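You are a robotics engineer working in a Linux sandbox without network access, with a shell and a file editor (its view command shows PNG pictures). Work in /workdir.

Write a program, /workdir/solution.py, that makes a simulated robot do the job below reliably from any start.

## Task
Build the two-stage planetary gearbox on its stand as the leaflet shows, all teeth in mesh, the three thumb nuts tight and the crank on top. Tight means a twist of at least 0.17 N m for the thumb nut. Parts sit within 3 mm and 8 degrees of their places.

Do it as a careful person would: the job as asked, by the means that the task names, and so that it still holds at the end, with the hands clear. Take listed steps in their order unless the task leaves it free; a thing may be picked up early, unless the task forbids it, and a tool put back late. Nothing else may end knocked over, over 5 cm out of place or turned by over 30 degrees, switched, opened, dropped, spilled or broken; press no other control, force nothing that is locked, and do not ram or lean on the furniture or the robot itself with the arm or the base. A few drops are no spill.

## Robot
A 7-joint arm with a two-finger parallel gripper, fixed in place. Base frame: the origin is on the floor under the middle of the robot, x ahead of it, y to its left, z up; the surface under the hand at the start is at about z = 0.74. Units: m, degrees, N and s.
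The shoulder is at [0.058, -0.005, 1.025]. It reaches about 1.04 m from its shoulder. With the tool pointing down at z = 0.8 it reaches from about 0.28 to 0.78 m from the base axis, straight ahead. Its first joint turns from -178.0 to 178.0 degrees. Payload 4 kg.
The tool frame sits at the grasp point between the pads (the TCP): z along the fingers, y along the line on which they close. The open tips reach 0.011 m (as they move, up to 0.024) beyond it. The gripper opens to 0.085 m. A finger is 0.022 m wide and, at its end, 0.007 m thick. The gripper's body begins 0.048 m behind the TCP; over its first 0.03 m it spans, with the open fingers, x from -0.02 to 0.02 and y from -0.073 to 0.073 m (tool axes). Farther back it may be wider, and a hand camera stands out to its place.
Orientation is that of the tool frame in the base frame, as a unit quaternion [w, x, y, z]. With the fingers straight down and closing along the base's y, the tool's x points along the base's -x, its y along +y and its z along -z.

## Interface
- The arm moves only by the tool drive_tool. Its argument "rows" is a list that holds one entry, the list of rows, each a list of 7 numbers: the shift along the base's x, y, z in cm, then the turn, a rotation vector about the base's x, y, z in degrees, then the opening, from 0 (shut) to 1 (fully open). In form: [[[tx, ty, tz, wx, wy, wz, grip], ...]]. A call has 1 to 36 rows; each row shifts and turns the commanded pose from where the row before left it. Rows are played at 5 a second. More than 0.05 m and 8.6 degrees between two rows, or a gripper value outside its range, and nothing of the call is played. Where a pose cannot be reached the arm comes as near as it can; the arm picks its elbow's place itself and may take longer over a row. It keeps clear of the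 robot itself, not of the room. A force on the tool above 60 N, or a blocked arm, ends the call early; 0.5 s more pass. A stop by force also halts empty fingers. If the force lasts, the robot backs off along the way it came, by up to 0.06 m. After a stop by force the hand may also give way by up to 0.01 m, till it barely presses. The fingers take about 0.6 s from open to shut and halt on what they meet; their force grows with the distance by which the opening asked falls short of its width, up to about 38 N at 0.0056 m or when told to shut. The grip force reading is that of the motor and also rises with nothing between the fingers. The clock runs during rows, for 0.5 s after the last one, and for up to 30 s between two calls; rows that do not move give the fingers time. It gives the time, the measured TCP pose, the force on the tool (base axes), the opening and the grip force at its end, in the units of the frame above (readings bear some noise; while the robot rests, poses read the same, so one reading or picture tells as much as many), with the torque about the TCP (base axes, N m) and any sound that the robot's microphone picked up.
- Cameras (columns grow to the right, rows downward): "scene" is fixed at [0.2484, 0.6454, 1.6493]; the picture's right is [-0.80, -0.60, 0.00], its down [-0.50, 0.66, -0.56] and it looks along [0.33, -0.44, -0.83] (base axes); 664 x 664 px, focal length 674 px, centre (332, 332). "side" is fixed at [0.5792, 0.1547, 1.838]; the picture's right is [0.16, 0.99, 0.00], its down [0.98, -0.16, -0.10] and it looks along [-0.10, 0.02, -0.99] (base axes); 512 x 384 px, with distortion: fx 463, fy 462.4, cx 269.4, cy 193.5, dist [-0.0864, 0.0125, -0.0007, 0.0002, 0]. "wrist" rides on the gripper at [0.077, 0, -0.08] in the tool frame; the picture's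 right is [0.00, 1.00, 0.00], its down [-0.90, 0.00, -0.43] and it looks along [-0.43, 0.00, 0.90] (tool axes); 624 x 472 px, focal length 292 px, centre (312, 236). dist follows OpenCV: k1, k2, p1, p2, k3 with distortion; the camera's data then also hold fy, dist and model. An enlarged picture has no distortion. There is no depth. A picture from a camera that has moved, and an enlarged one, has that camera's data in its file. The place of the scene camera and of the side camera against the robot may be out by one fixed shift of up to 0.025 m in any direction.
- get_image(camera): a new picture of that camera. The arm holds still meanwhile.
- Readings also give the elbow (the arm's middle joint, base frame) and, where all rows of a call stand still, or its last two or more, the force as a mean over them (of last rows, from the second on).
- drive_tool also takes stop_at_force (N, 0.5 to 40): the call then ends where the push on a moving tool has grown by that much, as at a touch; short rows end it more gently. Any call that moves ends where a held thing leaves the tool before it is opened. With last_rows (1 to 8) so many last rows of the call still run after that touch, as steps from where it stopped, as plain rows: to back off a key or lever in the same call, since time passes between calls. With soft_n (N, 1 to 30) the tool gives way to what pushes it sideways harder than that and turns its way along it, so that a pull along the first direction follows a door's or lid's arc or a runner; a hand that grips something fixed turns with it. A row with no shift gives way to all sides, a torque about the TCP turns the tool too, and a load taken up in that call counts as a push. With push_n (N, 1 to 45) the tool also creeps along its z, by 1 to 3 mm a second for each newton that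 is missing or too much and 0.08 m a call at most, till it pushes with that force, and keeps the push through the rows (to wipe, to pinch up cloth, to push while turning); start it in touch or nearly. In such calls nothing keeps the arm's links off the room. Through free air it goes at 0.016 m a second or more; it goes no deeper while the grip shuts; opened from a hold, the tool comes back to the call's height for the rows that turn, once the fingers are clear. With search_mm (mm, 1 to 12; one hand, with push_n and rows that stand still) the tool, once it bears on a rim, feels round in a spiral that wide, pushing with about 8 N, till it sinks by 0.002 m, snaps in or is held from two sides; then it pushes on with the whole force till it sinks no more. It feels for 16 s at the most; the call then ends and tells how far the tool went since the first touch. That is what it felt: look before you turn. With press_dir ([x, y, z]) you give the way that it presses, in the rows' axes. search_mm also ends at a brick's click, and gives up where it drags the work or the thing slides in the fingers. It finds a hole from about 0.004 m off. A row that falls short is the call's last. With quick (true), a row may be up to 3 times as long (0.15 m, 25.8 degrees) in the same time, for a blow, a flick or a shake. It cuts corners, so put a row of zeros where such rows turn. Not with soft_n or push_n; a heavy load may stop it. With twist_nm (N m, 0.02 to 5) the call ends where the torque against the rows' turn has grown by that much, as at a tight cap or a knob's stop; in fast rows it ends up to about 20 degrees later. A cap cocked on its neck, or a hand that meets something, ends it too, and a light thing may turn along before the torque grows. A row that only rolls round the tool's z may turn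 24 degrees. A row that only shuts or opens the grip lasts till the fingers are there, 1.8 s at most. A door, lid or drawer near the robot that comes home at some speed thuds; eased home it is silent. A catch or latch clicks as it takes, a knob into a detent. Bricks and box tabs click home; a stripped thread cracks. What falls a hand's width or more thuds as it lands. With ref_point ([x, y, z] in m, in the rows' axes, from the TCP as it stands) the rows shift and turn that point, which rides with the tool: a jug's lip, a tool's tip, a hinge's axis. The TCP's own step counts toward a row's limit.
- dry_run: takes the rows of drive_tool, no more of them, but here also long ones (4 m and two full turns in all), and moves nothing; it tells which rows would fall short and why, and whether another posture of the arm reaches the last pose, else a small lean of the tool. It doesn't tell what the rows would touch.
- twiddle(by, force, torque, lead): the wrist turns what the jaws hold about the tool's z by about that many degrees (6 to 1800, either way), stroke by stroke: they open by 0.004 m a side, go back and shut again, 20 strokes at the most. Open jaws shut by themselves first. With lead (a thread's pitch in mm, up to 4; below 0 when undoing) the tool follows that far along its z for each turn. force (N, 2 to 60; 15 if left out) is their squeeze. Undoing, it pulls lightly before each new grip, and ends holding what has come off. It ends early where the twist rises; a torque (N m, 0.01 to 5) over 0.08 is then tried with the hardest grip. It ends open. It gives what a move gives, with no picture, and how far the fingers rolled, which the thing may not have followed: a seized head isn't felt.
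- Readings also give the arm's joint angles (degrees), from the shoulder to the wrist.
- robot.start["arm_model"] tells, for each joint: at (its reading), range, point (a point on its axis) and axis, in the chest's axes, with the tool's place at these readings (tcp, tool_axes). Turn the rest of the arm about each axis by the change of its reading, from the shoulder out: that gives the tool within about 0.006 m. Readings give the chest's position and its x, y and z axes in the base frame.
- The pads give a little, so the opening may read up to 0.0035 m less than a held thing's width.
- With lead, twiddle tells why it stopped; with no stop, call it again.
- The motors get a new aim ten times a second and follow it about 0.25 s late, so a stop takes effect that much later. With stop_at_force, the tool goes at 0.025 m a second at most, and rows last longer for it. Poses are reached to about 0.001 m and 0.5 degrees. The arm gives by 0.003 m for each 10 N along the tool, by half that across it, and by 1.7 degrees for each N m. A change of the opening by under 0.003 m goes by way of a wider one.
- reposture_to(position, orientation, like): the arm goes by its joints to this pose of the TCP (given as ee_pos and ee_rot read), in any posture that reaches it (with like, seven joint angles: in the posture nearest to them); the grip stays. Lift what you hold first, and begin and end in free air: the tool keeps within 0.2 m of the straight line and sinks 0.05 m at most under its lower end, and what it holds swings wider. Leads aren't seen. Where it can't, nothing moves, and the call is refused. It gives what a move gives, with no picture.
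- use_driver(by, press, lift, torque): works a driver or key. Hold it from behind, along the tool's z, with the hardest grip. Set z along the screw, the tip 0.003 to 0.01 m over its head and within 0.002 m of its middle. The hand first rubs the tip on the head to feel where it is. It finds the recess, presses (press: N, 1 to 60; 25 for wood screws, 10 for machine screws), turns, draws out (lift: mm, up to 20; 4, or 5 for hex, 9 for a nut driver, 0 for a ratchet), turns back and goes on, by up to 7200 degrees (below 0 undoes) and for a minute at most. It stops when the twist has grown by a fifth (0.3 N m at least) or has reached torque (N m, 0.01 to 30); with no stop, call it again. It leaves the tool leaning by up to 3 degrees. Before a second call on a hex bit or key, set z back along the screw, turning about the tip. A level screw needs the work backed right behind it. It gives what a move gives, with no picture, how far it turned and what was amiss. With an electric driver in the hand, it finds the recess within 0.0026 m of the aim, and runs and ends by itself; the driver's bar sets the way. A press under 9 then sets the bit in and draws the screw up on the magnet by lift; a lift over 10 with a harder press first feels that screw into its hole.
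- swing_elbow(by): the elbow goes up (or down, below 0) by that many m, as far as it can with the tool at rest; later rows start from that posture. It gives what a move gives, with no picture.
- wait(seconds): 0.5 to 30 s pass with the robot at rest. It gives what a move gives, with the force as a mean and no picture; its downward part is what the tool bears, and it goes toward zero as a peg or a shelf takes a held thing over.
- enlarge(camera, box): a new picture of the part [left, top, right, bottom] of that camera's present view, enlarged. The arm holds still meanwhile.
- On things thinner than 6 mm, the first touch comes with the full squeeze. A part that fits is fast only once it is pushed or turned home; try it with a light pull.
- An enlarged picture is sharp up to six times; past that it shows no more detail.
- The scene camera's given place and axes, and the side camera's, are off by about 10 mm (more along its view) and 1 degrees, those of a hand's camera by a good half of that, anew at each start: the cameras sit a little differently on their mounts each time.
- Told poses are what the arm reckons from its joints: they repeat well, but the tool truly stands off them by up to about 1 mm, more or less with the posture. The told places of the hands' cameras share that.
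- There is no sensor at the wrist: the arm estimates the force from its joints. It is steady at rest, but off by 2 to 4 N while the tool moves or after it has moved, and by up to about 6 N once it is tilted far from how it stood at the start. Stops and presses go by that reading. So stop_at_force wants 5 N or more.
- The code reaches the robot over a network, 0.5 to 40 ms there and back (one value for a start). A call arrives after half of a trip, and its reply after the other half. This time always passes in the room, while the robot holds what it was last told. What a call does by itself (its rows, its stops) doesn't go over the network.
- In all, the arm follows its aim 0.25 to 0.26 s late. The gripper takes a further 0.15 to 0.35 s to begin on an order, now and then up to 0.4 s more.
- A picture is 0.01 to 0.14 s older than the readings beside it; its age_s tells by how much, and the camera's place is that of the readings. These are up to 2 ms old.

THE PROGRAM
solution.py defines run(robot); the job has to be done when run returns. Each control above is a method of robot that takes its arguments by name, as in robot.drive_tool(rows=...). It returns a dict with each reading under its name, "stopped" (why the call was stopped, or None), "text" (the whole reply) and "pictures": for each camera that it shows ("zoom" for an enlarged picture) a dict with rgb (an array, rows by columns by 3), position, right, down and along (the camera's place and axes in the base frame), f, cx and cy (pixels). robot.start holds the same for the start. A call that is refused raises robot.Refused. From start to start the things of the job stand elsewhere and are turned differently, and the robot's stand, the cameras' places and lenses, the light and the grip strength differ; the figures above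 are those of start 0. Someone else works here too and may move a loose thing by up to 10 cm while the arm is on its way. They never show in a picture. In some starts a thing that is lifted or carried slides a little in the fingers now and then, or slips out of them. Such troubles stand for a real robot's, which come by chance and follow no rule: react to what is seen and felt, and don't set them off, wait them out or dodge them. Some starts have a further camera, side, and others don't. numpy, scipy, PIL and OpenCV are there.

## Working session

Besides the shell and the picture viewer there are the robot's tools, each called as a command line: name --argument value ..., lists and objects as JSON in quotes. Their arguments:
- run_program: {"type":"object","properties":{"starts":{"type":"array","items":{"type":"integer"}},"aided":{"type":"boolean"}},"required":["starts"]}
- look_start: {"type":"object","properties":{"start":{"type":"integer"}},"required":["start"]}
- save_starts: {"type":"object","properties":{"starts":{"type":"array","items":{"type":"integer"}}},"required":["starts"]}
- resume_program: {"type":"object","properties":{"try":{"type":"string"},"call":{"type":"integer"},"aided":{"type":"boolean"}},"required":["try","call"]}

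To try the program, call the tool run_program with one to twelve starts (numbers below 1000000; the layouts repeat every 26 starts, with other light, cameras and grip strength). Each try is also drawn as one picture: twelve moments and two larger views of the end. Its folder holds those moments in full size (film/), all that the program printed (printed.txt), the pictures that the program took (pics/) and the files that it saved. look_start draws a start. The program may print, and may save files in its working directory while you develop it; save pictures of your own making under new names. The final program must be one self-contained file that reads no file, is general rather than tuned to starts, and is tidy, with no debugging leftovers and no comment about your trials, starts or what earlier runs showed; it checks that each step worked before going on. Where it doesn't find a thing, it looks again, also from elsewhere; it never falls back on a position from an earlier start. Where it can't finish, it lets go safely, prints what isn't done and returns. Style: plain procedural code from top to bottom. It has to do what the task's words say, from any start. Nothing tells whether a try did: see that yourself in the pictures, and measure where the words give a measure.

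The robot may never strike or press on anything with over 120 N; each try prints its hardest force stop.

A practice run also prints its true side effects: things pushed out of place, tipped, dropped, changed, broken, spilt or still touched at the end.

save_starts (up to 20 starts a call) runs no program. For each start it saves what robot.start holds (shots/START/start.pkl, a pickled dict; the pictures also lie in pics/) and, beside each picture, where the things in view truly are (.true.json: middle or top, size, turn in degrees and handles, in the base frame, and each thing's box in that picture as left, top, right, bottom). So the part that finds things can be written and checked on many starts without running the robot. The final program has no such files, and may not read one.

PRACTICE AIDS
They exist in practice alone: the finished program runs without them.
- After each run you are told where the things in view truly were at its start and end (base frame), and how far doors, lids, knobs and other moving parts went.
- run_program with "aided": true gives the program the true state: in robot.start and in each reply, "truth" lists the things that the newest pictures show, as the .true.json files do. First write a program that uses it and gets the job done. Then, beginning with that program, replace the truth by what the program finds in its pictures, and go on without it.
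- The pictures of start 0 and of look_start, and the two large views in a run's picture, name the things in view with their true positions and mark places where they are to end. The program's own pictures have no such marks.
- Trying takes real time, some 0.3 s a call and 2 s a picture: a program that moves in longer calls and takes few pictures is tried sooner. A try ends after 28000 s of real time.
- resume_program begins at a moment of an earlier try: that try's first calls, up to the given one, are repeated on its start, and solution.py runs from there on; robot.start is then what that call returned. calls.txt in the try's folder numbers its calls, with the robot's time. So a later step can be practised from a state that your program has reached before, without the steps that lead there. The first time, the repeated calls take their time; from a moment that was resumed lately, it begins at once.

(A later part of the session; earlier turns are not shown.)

```bash
cd /workdir; sed -n 1,400p solution.py
```

```text
"""Builds the two-stage planetary gearbox on its stand, in the order of the leaflet.

Units are mm, degrees and N.  A pose is a pair (position, rotation matrix).
The hand frame is the tool frame turned so that its z points up along the wrist;
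the hand camera is on its +x side and the fingers close along its y.
The stand frame has its origin on the axle, on top of the blue disc, with x toward the leaflet.
Things are found by fitting the edges of their shapes to pictures of the hand camera.
"""
from itertools import product

import cv2
import numpy as np
from scipy.ndimage import gaussian_filter
from scipy.spatial import cKDTree
from scipy.spatial.transform import Rotation

UP = np.array([0.0, 0.0, 1.0])
TOOL_TO_HAND = np.diag([1.0, -1.0, -1.0])

TABLE = -22.9           # table top, in the stand frame
STUD_CIRCLE = 68.0
STUD_TIP = 61.2
AXLE_TIP = 70.2
PIN_CIRCLE = 30.0
PIN_TIP = 23.8          # above the carrier's underside
STUDS = (0, 120, 240)
EITHER_WAY_UP = ("spacer", "ring")

arm = {}                # the robot, its last reading and its calibration
cell = {}               # the stand, the leaflet, the loose parts and the built ones
models = {}             # edge models of all things


# ---------------------------------------------------------------- geometry

def unit(v):
    return v / np.maximum(np.linalg.norm(v, axis=-1, keepdims=True), 1e-12)


def wrap(angle, period=360.0):
    return (angle + period / 2) % period - period / 2


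def bearing(v):
    return float(np.degrees(np.arctan2(v[1], v[0])))


def rotation(vector):
    return Rotation.from_rotvec(vector, degrees=True).as_matrix()


def turn_between(R0, R1):
    return Rotation.from_matrix(R1 @ R0.T).as_rotvec(degrees=True)


def rot_z(angle):
    return rotation([0, 0, angle])


def lean(R):
    """The rotation vector that tips the vertical over to the frame's z axis."""
    axis = np.cross(UP, R[:, 2])
    return unit(axis) * np.degrees(np.arctan2(np.linalg.norm(axis), R[2, 2]))


def tipped(R):
    return float(np.degrees(np.arccos(np.clip(R[2, 2], -1, 1))))


def heading(R):
    return bearing((rotation(-lean(R)) @ R)[:, 0])


def pose(x=0.0, y=0.0, z=0.0, yaw=0.0, pitch=0.0):
    return np.array([x, y, z], float), rot_z(yaw) @ rotation([0, pitch, 0])


def chain(*poses):
    p, R = poses[0]
    for q, Q in poses[1:]:
        p, R = p + R @ q, R @ Q
    return p, R


def inverse(a):
    return -a[1].T @ a[0], a[1].T


def apply(a, points):
    return np.asarray(points, float) @ a[1].T + a[0]


def shifted(a, shift):
    return a[0] + shift, a[1]


def turned(a, angle):
    return a[0], rot_z(angle) @ a[1]


def spun(a, angle):
    """The pose turned about its own z axis."""
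    return a[0], a[1] @ rot_z(angle)


def nudged(a, change):
    """The pose shifted by change[:3] and turned about its origin by change[3:6]."""
    return a[0] + change[:3], rotation(change[3:6]) @ a[1]


# ---------------------------------------------------------------- shapes
# A solid is a stack of (outline, z); an outline that runs clockwise is a hole.

def circle(r, corners=48, x=0.0, turn=0.0):
    a = np.radians(turn + np.arange(corners) * 360 / corners)
    return np.c_[x + r * np.cos(a), r * np.sin(a)]


def rectangle(x0, x1, half):
    return np.array([[x1, -half], [x1, half], [x0, half], [x0, -half]], float)


def rounded_bar(x0, x1, half):
    a = np.radians(np.linspace(-90, 90, 13))
    return np.r_[np.c_[x1 + half * np.cos(a), half * np.sin(a)], [[x0, half], [x0, -half]]]


def prism(outline, z0, z1):
    return [(outline, z0), (outline, z1)]


def lathe(profile, corners=48, x=0.0, turn=0.0):
    return [(circle(r, corners, x, turn), z) for r, z in profile]


def bore(r, height, corners=32, x=0.0, turn=0.0):
    return prism(circle(r, corners, x, turn)[::-1], 0, height)


def around(solid, count):
    turns = [rot_z(i * 360 / count)[:2, :2] for i in range(count)]
    return [[(outline @ R.T, z) for outline, z in solid] for R in turns]


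def tooth(flank, height):
    """A tooth from its (radius, half width) pairs, with a roof at either end."""
    outline = np.array([(r, -w) for r, w in flank] + flank[::-1], float)
    ridge = outline * [1, 0.33]
    return [(ridge, 0), (outline, 1.6), (outline, height - 1.6), (ridge, height)]


def shapes():
    """The solids of each thing, listed so that later ones cover earlier ones."""
    gear = around(tooth([(11.6, 1.7), (13.6, 1.95), (15.3, 1.6), (17.1, 0.55)], 10), 12)
    gear.append(prism(circle(11.9), 0, 10))
    a = np.radians(np.arange(112) * 360 / 112)
    knurl = circle(1, 112) * (12.05 + 0.42 * np.cos(14 * a))[:, None]
    return {
        "planet": gear + [lathe([(7.5, 10), (7.5, 19.6), (7.1, 20)]), bore(3.82, 20)],
        "sun": gear + [prism(circle(10), 10, 21.5),
                       lathe([(8.1, 21.5), (8.1, 28), (6.43, 29.85)], 6), bore(3.3, 29.85)],
        "spacer": [lathe([(7.1, 0), (7.48, 0.4), (7.48, 19.6), (7.1, 20)]), bore(3.42, 20)],
        "nut": [prism(circle(6.5, 32), 0, 3.5),
                [(knurl * 0.97, 3.5), (knurl, 3.85), (knurl, 13.2), (knurl * 0.97, 13.55)],
                bore(3.33, 13.55)],
        "carrier": around(prism(rounded_bar(9, PIN_CIRCLE, 7), 0, 7.5), 3)
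        + [prism(circle(13), 0, 7.5), bore(8.65, 7.5, 6)]
        + around(lathe([(3.5, 7.5), (3.5, 21.8), (1.96, PIN_TIP)], 24, PIN_CIRCLE), 3),
        "crank": [prism(rounded_bar(-20, 36, 7), 0, 7.5), prism(circle(13), 0, 7.5),
                  bore(8.65, 7.5, 6, turn=30), lathe([(11, 0), (11, 15.8), (10.1, 16.8)], x=-26),
                  lathe([(6.5, 7.5), (6.5, 31.9), (5.55, 32.8)], x=36)],
        "ring": around(prism(rectangle(52, 64, 7), 0, 9.8), 3)
        + around(prism(circle(8.9, 32, STUD_CIRCLE), 0, 9.8), 3)
        + [prism(circle(57.05, 96), 0, 9.8), bore(47.9, 9.8, 96)]
        + around(bore(3.4, 9.8, 24, STUD_CIRCLE), 3)
        + around(tooth([(43.1, 0.74), (45.5, 2.1), (47.9, 3.45)], 9.8), 36),
        "stand": [prism(rectangle(-90.2, 92, 105.05), TABLE, -4.7), prism(circle(40.1, 96), -4.7, 0),
                  prism(circle(6.1, 32), 0, 7.05),
                  lathe([(3, 7.05), (3, AXLE_TIP - 2.1), (1.5, AXLE_TIP)], 24)]
        + around(prism(circle(10.05, 48, STUD_CIRCLE), -4.7, 8), 3)
        + around(lathe([(3, 8), (3, STUD_TIP - 1.5), (2.05, STUD_TIP)], 24, STUD_CIRCLE), 3),
        "leaflet": [[(rectangle(0, 2, 210), 2), (rectangle(150, 152, 210), 262)]],
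    }


def make_model(solids):
    """Samples the edges of the solids, and maps their tops and bottoms to tell what they hide."""
    span = max(np.abs(outline).max() for solid in solids for outline, _ in solid) + 2
    grid = max(0.2, span / 400)
    top = np.full((int(2 * span / grid),) * 2, -99, np.float32)
    bottom = -top
    edges = []
    for solid in solids:
        here = np.array([np.c_[outline, np.full(len(outline), z)] for outline, z in solid])
        after = np.roll(here, -1, axis=1)
        sides = unit(np.cross((after - here)[:-1] + (after - here)[1:], np.diff(here + after, axis=0)))
        lid = np.broadcast_to(UP, here[:1].shape)
        faces = np.concatenate([-lid, sides, lid])
        crease = np.zeros(here.shape[:2] + (1,))
        crease[[0, -1]] = 1
        edges.append(np.dstack([here, after, faces[:-1], faces[1:], crease]))
        hollow = np.cross(here[0], after[0])[:, 2].sum() < 0
        if not hollow:
            edges.append(np.dstack([here[:-1], here[1:], sides, np.roll(sides, 1, axis=1), crease[1:] * 0]))
        for low, high in zip(here[:-1], here[1:]):
            for level in np.linspace(low, high, 5):
                corners = np.int32((level[:, :2] + span) / grid * 16)
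                inside = cv2.fillPoly(np.zeros(top.shape, np.uint8), [corners], 1, shift=4) > 0
                top[inside] = -99 if hollow else level[0, 2]
                bottom[inside] = np.minimum(bottom[inside], level[0, 2])
    edges = np.concatenate([e.reshape(-1, 13) for e in edges])
    lengths = np.linalg.norm(edges[:, 3:6] - edges[:, :3], axis=1)
    counts = np.maximum(1, np.round(lengths / max(0.6, span / 70))).astype(int)
    share = np.concatenate([(np.arange(n) + 0.5) / n for n in counts])[:, None]
    edges = np.repeat(edges, counts, axis=0)
    along = edges[:, 3:6] - edges[:, :3]
    points = edges[:, :3] + share * along
    rows, cols = np.nonzero(top[::10, ::10] > -99)
    surface = np.c_[cols * 10 * grid - span, rows * 10 * grid - span, top[rows * 10, cols * 10]]
    cloud = np.r_[surface, points]
    cloud = cloud[np.unique(np.round(cloud / 1.5), axis=0, return_index=True)[1]]
    return {"points": points, "along": unit(along), "below": edges[:, 6:9], "above": edges[:, 9:12],
            "crease": edges[:, 12] > 0, "top": top, "bottom": bottom, "span": span, "grid": grid,
            "box": np.array([points.min(axis=0), points.max(axis=0)]), "height": float(top.max()),
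            "cloud": cloud, "middle": cloud.mean(axis=0)}


# ---------------------------------------------------------------- fitting shapes to pictures

def make_view(picture):
    """A picture with its camera's pose as told, and colours weighted to play shadows down."""
    axes = np.array([picture["right"], picture["down"], picture["along"]], float).T
    smooth = cv2.GaussianBlur(np.float32(picture["rgb"]), (0, 0), 0.8)
    grey = smooth.mean(axis=2, keepdims=True)
    return {"pose": (np.array(picture["position"]) * 1000, Rotation.from_matrix(axes).as_matrix()),
            "f": picture["f"], "centre": np.array([picture["cx"], picture["cy"]]) - 0.5,
            "rgb": smooth, "image": grey * 0.6 + (smooth - grey) * 1.5}


def seen_from(frame, view):
    return dict(view, pose=chain(inverse(frame), view["pose"]))


def project(view, points):
    q = (points - view["pose"][0]) @ view["pose"][1]
    return q[..., :2] / np.maximum(q[..., 2:], 1e-3) * view["f"] + view["centre"]


def back_project(view, pixels, z):
    """Where the rays through the pixels meet the level z."""
    flat = (np.asarray(pixels, float) - view["centre"]) / view["f"]
    rays = np.concatenate([flat, np.ones_like(flat[..., :1])], axis=-1) @ view["pose"][1].T
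    return view["pose"][0] + rays * (z - view["pose"][0][2]) / np.minimum(rays[..., 2:], -1e-3)


def pixels_per_mm(view, point):
    return view["f"] / np.linalg.norm(point - view["pose"][0])


def in_picture(view, pixels):
    return ((pixels > 3) & (pixels < np.array(view["rgb"].shape[1::-1]) - 4)).all(axis=-1)


def within(model, points, depth):
    """Which points, given in the model's frame, lie at least so deep inside it."""
    cells = np.round((points[..., :2] + model["span"]) / model["grid"]).astype(int)
    cols, rows = np.moveaxis(np.clip(cells, 0, len(model["top"]) - 1), -1, 0)
    return (model["top"][rows, cols] > points[..., 2] + depth) & (model["bottom"][rows, cols] < points[..., 2] - depth)


def hidden_by(model, points, eye):
    """Which points the model hides from the eye; both are given in the model's frame."""
    rays = eye - points + 1e-9
    bounds = (model["box"][:, None] - points) / rays
    first, last = np.maximum(bounds.min(axis=0).max(axis=1), 0), bounds.max(axis=0).min(axis=1)
    hidden = first < last
    shares = first[hidden, None] + np.linspace(0, 1, 60) ** 1.5 * (last - first)[hidden, None]
    hidden[hidden] = within(model, points[hidden, None] + rays[hidden, None] * shares[..., None], 0.02).any(axis=1)
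    return hidden


def hidden_by_fingers(view, points):
    """Which points, in the view's frame, lie behind the fingers."""
    if "fingers" not in view:
        return np.zeros(len(points), bool)
    pixels = np.round(project(view, points)).astype(int)
    size = np.array(view["fingers"].shape[::-1]) - 1
    cols, rows = np.clip(pixels, 0, size).T
    depth = (points - view["pose"][0]) @ view["pose"][1][:, 2]
    return depth > view["fingers"][rows, cols]


def in_sight(view, points, others=()):
    """Which points the picture shows, with neither the fingers nor the other things in front."""
    shown = in_picture(view, project(view, points)) & ~hidden_by_fingers(view, points)
    for other in others:
        back = inverse(other["pose"])
        shown &= ~hidden_by(models[other["kind"]], apply(back, points + UP), apply(back, view["pose"][0]))
    return shown


def visible_edges(view, model, where, others=(), most=900):
    """Edge points and their directions, in the model's frame, that the view should show."""
    eye = apply(inverse(where), view["pose"][0])
    sight = eye - model["points"]
    below = (model["below"] * sight).sum(axis=1) > 0
    above = (model["above"] * sight).sum(axis=1) > 0
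    index = np.flatnonzero((below != above) | (model["crease"] & above))
    index = index[np.linspace(0, len(index) - 1, min(len(index), 2 * most)).astype(int)]
    normals = model["below"][index] + model["above"][index]
    beside = model["points"][index] + 2.2 * model["grid"] * unit(normals * [1, 1, 0])
    shown = ~hidden_by(model, beside - 0.1 * np.sign(normals) * UP, eye)
    index = index[shown][in_sight(view, apply(where, beside[shown]), others)]
    return model["points"][index], model["along"][index]


def edge_pixels(view, where, points, along):
    """Pixels of the edge points, and the edges' normals in the picture."""
    pixels = project(view, apply(where, points))
    run = unit(project(view, apply(where, points + 0.2 * along)) - pixels)
    return pixels, np.c_[run[:, 1], -run[:, 0]]


def sample(image, pixels):
    at = np.float32(pixels)
    return cv2.remap(image, at[..., 0], at[..., 1], cv2.INTER_LINEAR, borderMode=cv2.BORDER_REPLICATE)


def find_edges(view, pixels, normals, reach):
    """How far along each normal the picture has an edge, and a weight for its strength."""
    steps = np.arange(-np.ceil(reach) - 2, np.ceil(reach) + 2.1, 0.5)
    line = pixels[:, None] + steps[:, None] * normals[:, None]
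    sideways = np.c_[-normals[:, 1], normals[:, 0]][:, None]
    profile = sum(sample(view["image"], line + s * sideways) for s in (-1.2, 0, 1.2)) / 3
    slope = np.linalg.norm(profile[:, 2:] - profile[:, :-2], axis=2)
    before, at, after = slope[:, :-2], slope[:, 1:-1], slope[:, 2:]
    steps = steps[2:-2]
    merit = np.sqrt(at) * ((at > before) & (at >= after)) * np.exp(-(steps / reach) ** 2)
    best = np.arange(len(pixels)), merit.argmax(axis=1)
    bend = np.minimum(before[best] - 2 * at[best] + after[best], -1e-6)
    offsets = steps[best[1]] + 0.25 * (before[best] - after[best]) / bend
    weights = np.clip((at[best] - 1.5) / 5, 0, 1) * (np.abs(offsets) < reach) * (merit[best] > 0)
    return np.where(weights > 0, offsets, 0), weights


def edge_field(view, blur):
    """The direction of the picture's edges as a doubled angle, whatever their contrast."""
    gx = cv2.Sobel(view["image"], cv2.CV_32F, 1, 0) / 8
    gy = cv2.Sobel(view["image"], cv2.CV_32F, 0, 1) / 8
    xx, yy, xy = (gx * gx).sum(axis=2), (gy * gy).sum(axis=2), (gx * gy).sum(axis=2)
    field = np.dstack([xx - yy, 2 * xy]) / (xx + yy + 12)[..., None]
    return cv2.GaussianBlur(field, (0, 0), blur)


def agreement(field, pixels, normals):
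    """How well the picture's edges run along the given ones: about 0 by chance, at most 1."""
    doubled = np.c_[normals[:, 0] ** 2 - normals[:, 1] ** 2, 2 * normals[:, 0] * normals[:, 1]]
    return (sample(field, pixels.reshape(-1, len(normals), 2)) * doubled).sum(axis=2).mean(axis=1)


def spread(radius, step):
    return np.arange(-round(radius / step), round(radius / step) + 1) * step


def shift_grid(step, x=0.0, y=0.0, z=0.0):
    return np.stack(np.meshgrid(spread(x, step), spread(y, step), spread(z, step)), axis=-1).reshape(-1, 3)


def rank_poses(views, kind, guesses, shifts, step, others=(), most=250):
    """Each guessed pose with the shift that suits the pictures' edges best, the best pose first."""
    fields = [edge_field(view, max(0.8, 0.5 * step * pixels_per_mm(view, guesses[0][0]))) for view in views]
    ranked = []
    for where in guesses:
        scores = np.zeros(len(shifts))
        for view, field in zip(views, fields):
            points, along = visible_edges(view, models[kind], where, others, most)
            if len(points) > most / 10:
                normals = edge_pixels(view, where, points, along)[1]
                scores += agreement(field, project(view, apply(where, points) + shifts[:, None]), normals)
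        ranked.append((scores.max(), shifted(where, shifts[scores.argmax()] * scores.any())))
    return [where for _, where in sorted(ranked, key=lambda entry: -entry[0])]


def match_edges(view, kind, where, reach, others=()):
    points, along = visible_edges(view, models[kind], where, others)
    if len(points) < 25:
        return None
    pixels, normals = edge_pixels(view, where, points, along)
    offsets, weights = find_edges(view, pixels, normals, reach)
    return {"points": points, "pixels": pixels + offsets[:, None] * normals, "normals": normals,
            "weights": weights, "close": (np.abs(offsets) < 1.2) * np.minimum(1, 2 * weights)}


def edge_errors(view, where, match):
    return ((project(view, apply(where, match["points"])) - match["pixels"]) * match["normals"]).sum(axis=1)


def robust_fit(errors, weights, start, slack, scale, rounds=4):
    """Minimises errors(x), in pixels, ignoring outliers and keeping x within about slack of zero."""
    x = np.array(start, float)
```

```bash
cd /workdir; sed -n 400,900p solution.py
```

```text
    x = np.array(start, float)
    prior = 1 / np.array(slack, float) ** 2
    for _ in range(rounds):
        now = errors(x)
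        slopes = np.array([errors(x + 1e-3 * e) - now for e in np.eye(len(x))]).T / 1e-3
        w = weights / (1 + (now / scale) ** 2)
        x -= np.linalg.solve((slopes.T * w) @ slopes + np.diag(prior), (slopes.T * w) @ now + prior * x)
    return x


def refine(views, kind, guess, slack, reach=1.0, others=()):
    """Fits a pose to pictures; gives the share of its edges that show in them, and the pose."""
    def matched(reaches):
        found = [match_edges(view, kind, nudged(guess, change), r, others) for view, r in zip(views, reaches)]
        return [(view, match) for view, match in zip(views, found) if match]

    def errors(x):
        return np.concatenate([edge_errors(view, nudged(guess, x), match) for view, match in pairs])

    change = np.zeros(6)
    scales = np.array([pixels_per_mm(view, guess[0]) for view in views])
    for share, least in ((1, 2.5), (0.6, 2), (0.35, 1.8), (0.2, 1.5)):
        reaches = np.maximum(share * reach * scales, least)
        pairs = matched(reaches)
        if not pairs:
            return 0.0, guess
        weights = np.concatenate([match["weights"] for _, match in pairs])
        change = robust_fit(errors, weights * 150 / len(weights), change, slack, max(0.4, reaches.mean() / 4))
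    close = [match["close"] for _, match in matched([2.0] * len(views))]
    return (float(np.concatenate(close).mean()) if close else 0.0), nudged(guess, change)


SYMMETRY = {"planet": 30, "sun": 60, "spacer": 360, "nut": 360 / 14, "carrier": 120,
            "ring": 120, "crank": 360, "stand": 360, "leaflet": 360}


def locate(view, kind, guess, radius, swing, others=(), slack=(5, 5, 1, 0.2, 0.2, 10), rise=0.0):
    """Finds a thing that stands within radius, rise and swing (a turn about z) of the guess."""
    size = models[kind]["span"]
    step = max(radius / 8, 0.6, 1.2 / pixels_per_mm(view, guess[0]))
    swing = 0 if kind == "spacer" else min(swing, SYMMETRY[kind] / 2)
    while True:
        turn = np.degrees(1.5 * step / size)
        guesses = [turned(guess, a) for a in spread(swing, turn)]
        guess = rank_poses([view], kind, guesses, shift_grid(step, radius, radius, rise), step, others)[0]
        if step < max(0.9, 1.5 / pixels_per_mm(view, guess[0])):
            return refine([view], kind, guess, slack, 1.5 * step, others)
        radius, rise, swing, step = 1.5 * step, min(rise, 2 * step), min(swing, 1.2 * turn), step / 2.2


def hexagon_checked(views, where):
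    """A sun's teeth look the same every 30 degrees; its hexagon tells which turn is the true one."""
    def shown(view, option):
        points, along = visible_edges(view, models["sun"], option)
        top = points[:, 2] > 22
        pixels, normals = edge_pixels(view, option, points[top], along[top])
        return agreement(edge_field(view, 0.8), pixels, normals)[0] if top.sum() > 9 else 0

    return max([where, spun(where, 30)], key=lambda option: sum(shown(view, option) for view in views))


# ---------------------------------------------------------------- the arm

def call(control, **arguments):
    try:
        reply = getattr(arm["robot"], control)(**arguments)
    except arm["robot"].Refused as refusal:
        print("The robot refused", control, "-", refusal)
        return {"stopped": "refused"}
    if "ee_pos" in reply:
        arm["reading"] = reply
    return reply


def hand():
    w, x, y, z = arm["reading"]["ee_rot"]
    return np.array(arm["reading"]["ee_pos"]) * 1000, Rotation.from_quat([x, y, z, w]).as_matrix() @ TOOL_TO_HAND


def width():
    return arm["reading"]["width"] * 1000


def in_hand():
    """The held part, if any, as a list of things with their present pose."""
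    return [dict(arm["held"], pose=chain(hand(), arm["held"]["pose"]))] if arm["held"] else []


def finger_tip(gap):
    """How far the finger tips reach past the TCP: they swing on links as they open."""
    return 57.5 * np.sqrt(1 - ((gap / 2 - 5.5) / 57.5) ** 2) - 33.3


def pad_corners(gap):
    """The corners of the finger tips, in the hand frame."""
    return np.array([(x, y * (gap / 2 + 7), -finger_tip(gap)) for x in (-11, 11) for y in (-1, 1)])


def start_arm(robot):
    start = robot.start
    arm.update(robot=robot, reading=start, opening=1.0, mount=pose(), held=None)
    joints = np.array(start["arm_model"]["point"]) * 1000
    arm["shoulder"] = np.array(start["chest position"]) * 1000 + [joints[0, 0], joints[0, 1], joints[1, 2]]
    arm["links"] = np.linalg.norm([joints[3] - joints[1], joints[5] - joints[3],
                                   np.array(start["arm_model"]["tcp"]) * 1000 - joints[5]], axis=1)
    arm["aim"] = hand()
    arm["lens"] = make_view(start["pictures"]["wrist"])
    arm["camera"] = chain(inverse(hand()), arm["lens"]["pose"])


def wrist_offset(where):
    return where[0] + arm["links"][2] * where[1][:, 2] - arm["shoulder"]


def roll(where):
    """About the angle of the last joint: 0 with the camera on the side away from the robot."""
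    return wrap(heading(where[1]) - bearing(wrist_offset(where)))


def highest_elbow(where):
    upper, fore, _ = arm["links"]
    distance, line = np.linalg.norm(wrist_offset(where)), unit(wrist_offset(where))
    along = min(upper, (distance ** 2 + upper ** 2 - fore ** 2) / (2 * distance))
    return arm["shoulder"] + along * line + np.sqrt(upper ** 2 - along ** 2) * unit(UP - line[2] * line)


def in_reach(where, spare=12.0, most_roll=180.0):
    """Whether the arm gets to a pose with its elbow up and its wrist bent the usual way."""
    wrist = wrist_offset(where)
    if not 280 < np.linalg.norm(wrist) < arm["links"][:2].sum() - spare or np.hypot(*wrist[:2]) < 215:
        return False
    forearm = unit(arm["shoulder"] + wrist - highest_elbow(where))
    bend = np.cross(where[1][:, 2], forearm)
    return bool(forearm @ where[1][:, 2] < np.cos(np.radians(72)) and bend @ unit(np.cross(UP, wrist)) > 0.08
                and abs(bearing((bend @ where[1])[[1, 0]])) <= most_roll)


def usable(where, spare=12.0):
    return in_reach(where, spare, 160) and abs(roll(where)) < 155


def blend(a, b, shares, roll_a=None):
    """Poses between a and b, turning the way round that the last joint allows."""
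    turn_a = bearing(wrist_offset(a)) + (roll(a) if roll_a is None else roll_a)
    turn_b = bearing(wrist_offset(b)) + roll(b)
    lean_a, lean_b = lean(a[1]), lean(b[1])
    return [(a[0] + s * (b[0] - a[0]),
             rotation(lean_a + s * (lean_b - lean_a)) @ rot_z(turn_a + s * (turn_b - turn_a))) for s in shares]


def present_roll():
    joint = arm["reading"]["joint angles"][6]
    return joint + wrap(roll(hand()) - joint)


def play(track, **options):
    """Takes the hand through the poses, five a second; tells why it didn't get there, if it didn't."""
    for first in range(0, len(track), 36):
        poses = [arm["aim"]] + track[first:first + 36]
        rows = [[float(v) for v in (*(b[0] - a[0]) / 10, *turn_between(a[1], b[1]), arm["opening"])]
                for a, b in zip(poses, poses[1:])]
        stopped = call("drive_tool", rows=[rows], **options)["stopped"]
        # The hand rests a little off its aim; part of that lasts, and part is chance.
        off = np.r_[hand()[0] - poses[-1][0], turn_between(poses[-1][1], hand()[1])]
        arm["aim"] = nudged(poses[-1], off * (1 if stopped else 0.4))
        if stopped or np.linalg.norm(off) > 6:
            return stopped or "fell short"
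    return None


def move(target, stride=40.0, rest=1, swing=7.5, **options):
    """Moves the hand in a straight line, easing in and out; stride and swing limit each step."""
    track = blend(arm["aim"], target, np.linspace(0, 1, 9), present_roll())
    turn = sum(np.linalg.norm(turn_between(a[1], b[1])) for a, b in zip(track, track[1:]))
    count = int(max(np.linalg.norm(target[0] - arm["aim"][0]) / stride, turn / swing)) + 1
    shares = np.r_[np.arange(count) + 0.5, count] / count if count > 1 else [1]
    return play(blend(arm["aim"], target, shares, present_roll()) + [target] * rest, **options)


def slide(shift, stride=12.0, **options):
    """Shifts the hand without turning it."""
    count = int(np.linalg.norm(shift) / stride) + 1
    shares = np.r_[np.arange(count) + 0.5, count] / count
    return play([shifted(arm["aim"], share * shift) for share in shares], **options)


def set_fingers(gap):
    arm["opening"] = float(np.clip(gap / 85, 0, 1))
    play([arm["aim"]] * 3)


def camera_at(where):
    return dict(arm["lens"], pose=chain(where, arm["camera"], arm["mount"]))


def finger_depths(view, gap):
    """For each pixel, the depth from which on the fingers hide things."""
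    depths = np.full(view["rgb"].shape[:2], np.inf, np.float32)
    view = seen_from(hand(), view)
    tip = -finger_tip(gap)
    for x, inner, outer, low, high in ((11.5, 0, 7.5, -0.5, 38), (8, 6, 14, 6, 40), (14, 0, 36, 36, 60),
                                       (20, -4, 62, 56, 75)):
        for side in (-1, 1):
            for level in np.arange(low, high, 4.0):
                box = np.array([(a, side * (gap / 2 + b), tip + c)
                                for a in (-x, x) for b in (inner, outer) for c in (level, min(high, level + 4))])
                depth = ((box - view["pose"][0]) @ view["pose"][1][:, 2]).min()
                outline = cv2.convexHull(np.int32(np.clip(project(view, box), -9999, 9999)))
                cv2.fillConvexPoly(depths, outline, float(depth))
    return depths


def look(point=None, size=None):
    """A picture of the hand camera: all of it, or the part about size wide around a point."""
    if point is None:
        picture = call("get_image", camera="wrist")["pictures"]["wrist"]
    else:
        camera = camera_at(hand())
        full = np.array(camera["rgb"].shape[1::-1])
        depth = (point - camera["pose"][0]) @ camera["pose"][1][:, 2]
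        half = full / 2 * np.clip(size * camera["f"] / depth / full[1], 1 / 6, 1)
        middle = np.clip(project(camera, point), half, full - half)
        box = [int(round(v)) for v in (*(middle - half), *(middle + half))]
        picture = call("enlarge", camera="wrist", box=box)["pictures"]["zoom"]
    view = make_view(picture)
    view["told"] = view["pose"]
    view["pose"] = chain(view["told"], arm["mount"])
    view["fingers"] = finger_depths(view, width())
    return view


# ---------------------------------------------------------------- keeping clear

def hand_spheres(gap):
    """Spheres (x, y, z, radius) that cover the fingers, the cameras and the wrist."""
    tip, half = -finger_tip(gap), gap / 2
    finger = [(x, half + 3.5, tip + h, 3.8) for x in (-7.5, -2.5, 2.5, 7.5) for h in (3.5, 9)]
    finger += [(x, half + 6.5, tip + h, 7) for x in (-5, 5) for h in (16, 26)]
    finger += [(x, half + 9, tip + 40, 11) for x in (-5, 5)]
    finger += [(0, half + 22, tip + 53, 14), (0, 48, 50, 19), (0, 53, 68, 21), (60, 28, 165, 30)]
    middle = [(0, 0, 75, 30), (0, 0, 110, 45), (83, 0, 93, 31), (-60, 0, 130, 35),
              (0, 0, 170, 48), (0, 0, 240, 48), (0, 0, 310, 55)]
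    return np.array(finger + [(x, -y, z, r) for x, y, z, r in finger] + middle, float)


def obstacles(skip=None):
    """A search tree of points on the stand, the leaflet, the parts and the back of the table."""
    things = [p for p in cell["loose"] + cell["built"] if p is not skip]
    clouds = [apply(p["pose"], models[p["kind"]]["cloud"]) for p in things]
    clouds.append(apply(cell["stand"], models["stand"]["cloud"]))
    slant, across = (g.ravel() for g in np.meshgrid(np.linspace(0, 1, 40), np.linspace(-212, 212, 55)))
    clouds.append(apply(cell["leaflet"], np.c_[150 * slant, across, 262 * slant]))
    depths = [apply(inverse(cell["stand"]), p["pose"][0])[0] for p in cell["loose"]]
    back = max([235.0] + [d + 45 for d in depths])
    x, y, h = (g.ravel() for g in np.meshgrid([0, 25, 50], np.arange(-700, 500, 15), np.linspace(0, 1, 9)))
    clouds.append(apply(cell["stand"], np.c_[back + x, y, TABLE + h * np.where(y < -500, 250, 110)]))
    return cKDTree(np.concatenate(clouds))


def clearance(tree, poses, gap, load=None):
    """The least room that the hand, and a part held in it, have at any of the poses."""
    spheres = hand_spheres(gap)
    if load is not None:
        points = apply(load["pose"], models[load["kind"]]["cloud"])
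        points = points[::max(1, len(points) // 120)]
        spheres = np.r_[spheres, np.c_[points, np.full(len(points), 2.0)]]
    centres = np.array([apply(p, spheres[:, :3]) for p in poses])
    room = np.minimum(tree.query(centres, distance_upper_bound=110)[0], 110) - spheres[:, 3]
    above_table = centres[..., 2] - spheres[:, 3] - table_level()
    return float(min(room.min(), above_table[:, spheres[:, 3] > 10].min()))


def table_level():
    return cell["stand"][0][2] + TABLE


def detours(start, goal, size):
    """Ways that carry a part that would roll away over less of the other things than the straight one does."""
    edges = [apply(p["pose"], models[p["kind"]]["points"]) for p in cell["loose"] + fixed_things()]
    below = cKDTree(np.concatenate(edges)[:, :2])

    def cost(a, b):
        over = below.query(np.linspace(a[:2], b[:2], 60))[0] < size
        return np.linalg.norm(b - a) * (0.12 + over.mean())

    raised, top = (np.r_[end[0][:2], max(start[0][2], goal[0][2])] for end in (start, goal))
    vias = [top + distance * rot_z(angle)[:, 0] for distance in (50, 100, 170) for angle in range(0, 360, 20)]
    vias = [via for via in vias if apply(inverse(cell["stand"]), via)[0] < 85]
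    costs = [cost(start[0], via) + cost(via, goal[0]) for via in vias]
    for index in np.argsort(costs)[:10]:
        if costs[index] < cost(start[0], goal[0]) - 12:
            yield [(vias[index], goal[1]), goal]
            yield [(raised, start[1]), (vias[index], goal[1]), goal]


def routes(start, goal):
    """Ways from start to goal, from the nearly straight ones to those higher up and farther from the leaflet."""
    if arm["held"] and arm["held"]["kind"] in ("spacer", "nut"):
        yield from detours(start, goal, models[arm["held"]["kind"]]["span"])
    yield [goal]
    for rise in (0, 40, 80, 130):
        level = max(start[0][2], goal[0][2]) + rise
        for limit in (np.inf, 20, -70):
            for first, last in ((0, 1), (0, 0.6), (0.4, 1), (0.3, 0.7)):
                vias = []
                for share, R in ((first, start[1]), (last, goal[1])):
                    point = apply(inverse(cell["stand"]), start[0] + share * (goal[0] - start[0]))
                    point = apply(cell["stand"], [min(point[0], limit), point[1], point[2]])
                    vias.append((np.array([point[0], point[1], level]), R))
                yield vias + [goal]


def resume_posture():
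    """Takes the arm high above the work, and there back to its usual posture."""
    direction = bearing(cell["stand"][0] - arm["shoulder"])
    home = chain(pose(*arm["shoulder"][:2], table_level() + 400, direction), pose(380))
    slide(max(0, table_level() + 220 - hand()[0][2]) * UP, 30)
    move((home[0], rot_z(heading(hand()[1]))), 30)
    x, y, z, w = Rotation.from_matrix(turned(home, present_roll() / 2)[1] @ TOOL_TO_HAND).as_quat()
    if hand()[0][2] > table_level() + 330:
        call("reposture_to", position=[float(v) for v in home[0] / 1000], orientation=[float(v) for v in (w, x, y, z)],
             like=[direction, 10, 0, 85, 0, 85, present_roll() / 2])
        arm["aim"] = hand()


def travel(goal):
    """Takes the hand to a pose in free air, with the elbow up; tells why it didn't get there, if it didn't."""
    joints = arm["reading"]["joint angles"]
    if abs(joints[0]) > 150 or joints[1] < -15 or joints[5] < -5:
        resume_posture()
    elif arm["reading"]["elbow"][2] * 1000 < highest_elbow(hand())[2] - 80:
        call("swing_elbow", by=0.3)
    stopped = follow_route(goal)
    if stopped and "reach" in stopped:
        resume_posture()
        stopped = follow_route(goal)
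    return stopped


def follow_route(goal):
    """Takes the hand to a pose by the first route with room enough."""
    tree, start = obstacles(), hand()
    gap, load = max(width(), 85 * arm["opening"]), arm["held"]
    wanted = min(18, clearance(tree, [start, goal], gap, load) - 1)
    best = (-np.inf, [goal])
    for route in routes(start, goal):
        track, first_roll = [], present_roll()
        for a, b in zip([start] + route, route):
            count = int(np.linalg.norm(b[0] - a[0]) / 15 + abs(roll(b) - first_roll) / 10) + 2
            track += blend(a, b, np.linspace(0, 1, count)[1:], first_roll)
            first_roll = roll(b)
        room = clearance(tree, track, gap, load)
        if not all(in_reach(p, 4) for p in track[2:]):
            room = min(room, wanted) - 15
        if room > best[0]:
            best = (room, route)
        if room >= wanted:
            break
    for where in best[1]:
        here = hand()
        if where is goal or np.linalg.norm(where[0] - here[0]) + np.linalg.norm(turn_between(here[1], where[1])) > 3:
            stopped = move(where, 30 if load else 45, rest=1 if where is goal else 0)
            if stopped:
                return stopped
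    return None


def aim_camera(point, distance, yaw, tilt, slant=10.0):
    """The hand pose that has the point on the camera ray which runs at slant to the fingers."""
    R = pose(yaw=yaw, pitch=-tilt)[1]
    ray = rotation([0, slant, 0]) @ -UP
    return point - R @ (arm["camera"][0] + distance * ray), R


def viewpoint(point, distance, yaw=None, tilts=(0, 10, 20, 30, 40, 50), slant=10.0):
    """A free hand pose from which the camera sees the point, as near to the given yaw as may be."""
    yaw = heading(hand()[1]) if yaw is None else yaw
    tree = obstacles()
    options = []
    for rank, tilt in enumerate(tilts):
        for turn in np.arange(-180, 180, 20):
            where = aim_camera(point, distance, yaw + turn, tilt, slant)
            if usable(where):
                options.append((25 * rank + abs(turn) / 2, len(options), where))
    for _, _, where in sorted(options):
        if clearance(tree, [where], width(), arm["held"]) > 20:
            return where
    return None


# ---------------------------------------------------------------- finding the stand

def find_disc(view, level):
    """Where a picture shows the stand's solid blue disc, or None."""
    grid = np.stack(np.meshgrid(np.arange(-200, 1000, 2.0), np.arange(-900, 900, 2.0), [level]), axis=-1)[:, :, 0]
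    pixels = project(view, grid)
    red, green, blue = np.moveaxis(sample(view["rgb"], pixels), 2, 0)
    mask = (blue > 1.4 * red + 10) & (blue > 1.3 * green) & in_picture(view, pixels)
    radius = 2 * np.hypot(*np.mgrid[-25:26, -25:26])
    kernel = 1.0 * (radius < 38) - ((radius > 43) & (radius < 50))
    score = cv2.filter2D(np.float32(mask), -1, kernel / (radius < 38).sum())
    return grid[np.unravel_index(score.argmax(), score.shape)] if score.max() > 0.62 else None


def stand_sightings(level):
    """Rough places of the stand: from the first pictures, then from looks around the table."""
    for name in ("scene", "wrist", "side"):
        if name in arm["robot"].start["pictures"]:
            yield find_disc(make_view(arm["robot"].start["pictures"][name]), level)
    for direction in (0, 40, -40):
        move(chain(pose(yaw=direction), pose(450, 0, level + 320, pitch=-20)), rest=2)
        yield find_disc(look(), level)


def find_stand():
    """Sets a first pose of the stand, from a picture taken above it."""
    level, side = 740 - TABLE, np.sign(present_roll())
    for place in (place for place in stand_sightings(level) if place is not None):
        outward = bearing(place - arm["shoulder"])
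        for turn, slant in ((70, 10), (110, 25), (-90, 20)):
            move(aim_camera(place, 340, outward + side * turn, 0, slant), rest=2)
            view = look(place, 290)
            # Glare may wash the disc's colour out, but not the stand's edges.
            disc = find_disc(view, level)
            guess = pose(*(place if disc is None else disc), outward)
            score, where = locate(view, "stand", guess, 48, 60, slack=(9, 9, 9, 0.5, 0.5, 9), rise=15)
            if score > 0.55:
                cell["stand"] = pose(*where[0], heading(where[1]))
                cell["leaflet"] = chain(cell["stand"], pose(115, -20, TABLE))
                return True
    return False


def calibrate():
    """Looks at the stand from many sides, to find both its pose and how the camera sits on the hand."""
    first = cell["stand"]
    outward = bearing(first[0] - arm["shoulder"])
    side = np.sign(present_roll())
    views, matches, found = [], [], np.zeros(10)

    def solved(x):
        return nudged(pose(), x[:6]), nudged(first, np.r_[x[6:9], 0, 0, x[9]])

    def mounted(view, x):
        return dict(view, pose=chain(view["told"], solved(x)[0]))

    def errors(x):
        return np.concatenate([edge_errors(mounted(v, x), solved(x)[1], m) for v, m in zip(views, matches)])

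    def solve(x):
        weights = np.concatenate([m["weights"] for m in matches]) * 0.05
        for scale in (30, 5, 1):
            x = robust_fit(errors, weights, x, [6] * 3 + [0.7] * 3 + [20] * 3 + [3], scale)
        arm["mount"], cell["stand"] = solved(x)
        return x

    for turn, tilt, distance in ((140, 0, 240), (80, -25, 240), (70, 25, 250), (0, 0, 230), (0, 30, 260),
                                 (-70, 25, 250), (-80, -25, 240), (-140, 0, 240)):
        target = cell["stand"][0] + 15 * UP
        where = viewpoint(target, distance, outward + side * turn, (tilt, tilt / 2, 0), 14)
        if where is None or travel(where):
            continue
        view = look(target, 185)
        doubt = 14 if len(views) < 4 else 5
        score, seen = locate(view, "stand", cell["stand"], doubt, 1, slack=(9, 9, 9, 1, 1, 3), rise=doubt / 2)
        if score > 0.6:
            views.append(view)
            matches.append(match_edges(view, "stand", seen, 1.5))
            found = solve(found)
    return len(views) >= 5 and np.median(np.abs(errors(found))) < 1.0


def find_leaflet():
    """Finds where the leaflet stands, for the hand to keep clear of it."""
    guess = chain(cell["stand"], pose(122, -25, TABLE))
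    for turn in (0, 40, -40):
        where = viewpoint(guess[0], 400, heading(guess[1]) + turn, (30, 20, 40))
        if where is not None and not travel(where):
            view = look()
            score, seen = locate(view, "leaflet", guess, 48, 5, slack=(9, 9, 1, 0.2, 2, 3))
            if score > 0.5:
                cell["leaflet"] = seen
                return


# ---------------------------------------------------------------- finding the parts

NEEDED = {"carrier": 2, "ring": 2, "planet": 6, "sun": 2, "spacer": 3, "nut": 3, "crank": 1}
COLOUR = {"carrier": "white", "ring": "blue", "planet": "red", "sun": "yellow", "spacer": "dark",
          "nut": "yellow", "crank": "orange"}
# The radii between which an upright part shows its colour, and the least share that it fills there.
PATCHES = {"blue": (46, 57, 0.4), "orange": (0, 36, 0.15), "red": (0, 15, 0.3), "yellow": (0, 13, 0.3),
           "white": (8, 30, 0.15), "dark": (0, 8, 0.33)}


def on_plate(points):
    x, y, _ = np.moveaxis(apply(inverse(cell["stand"]), points), -1, 0)
    return (np.abs(x - 1) < 91) & (np.abs(y) < 105)


def on_table(points):
```

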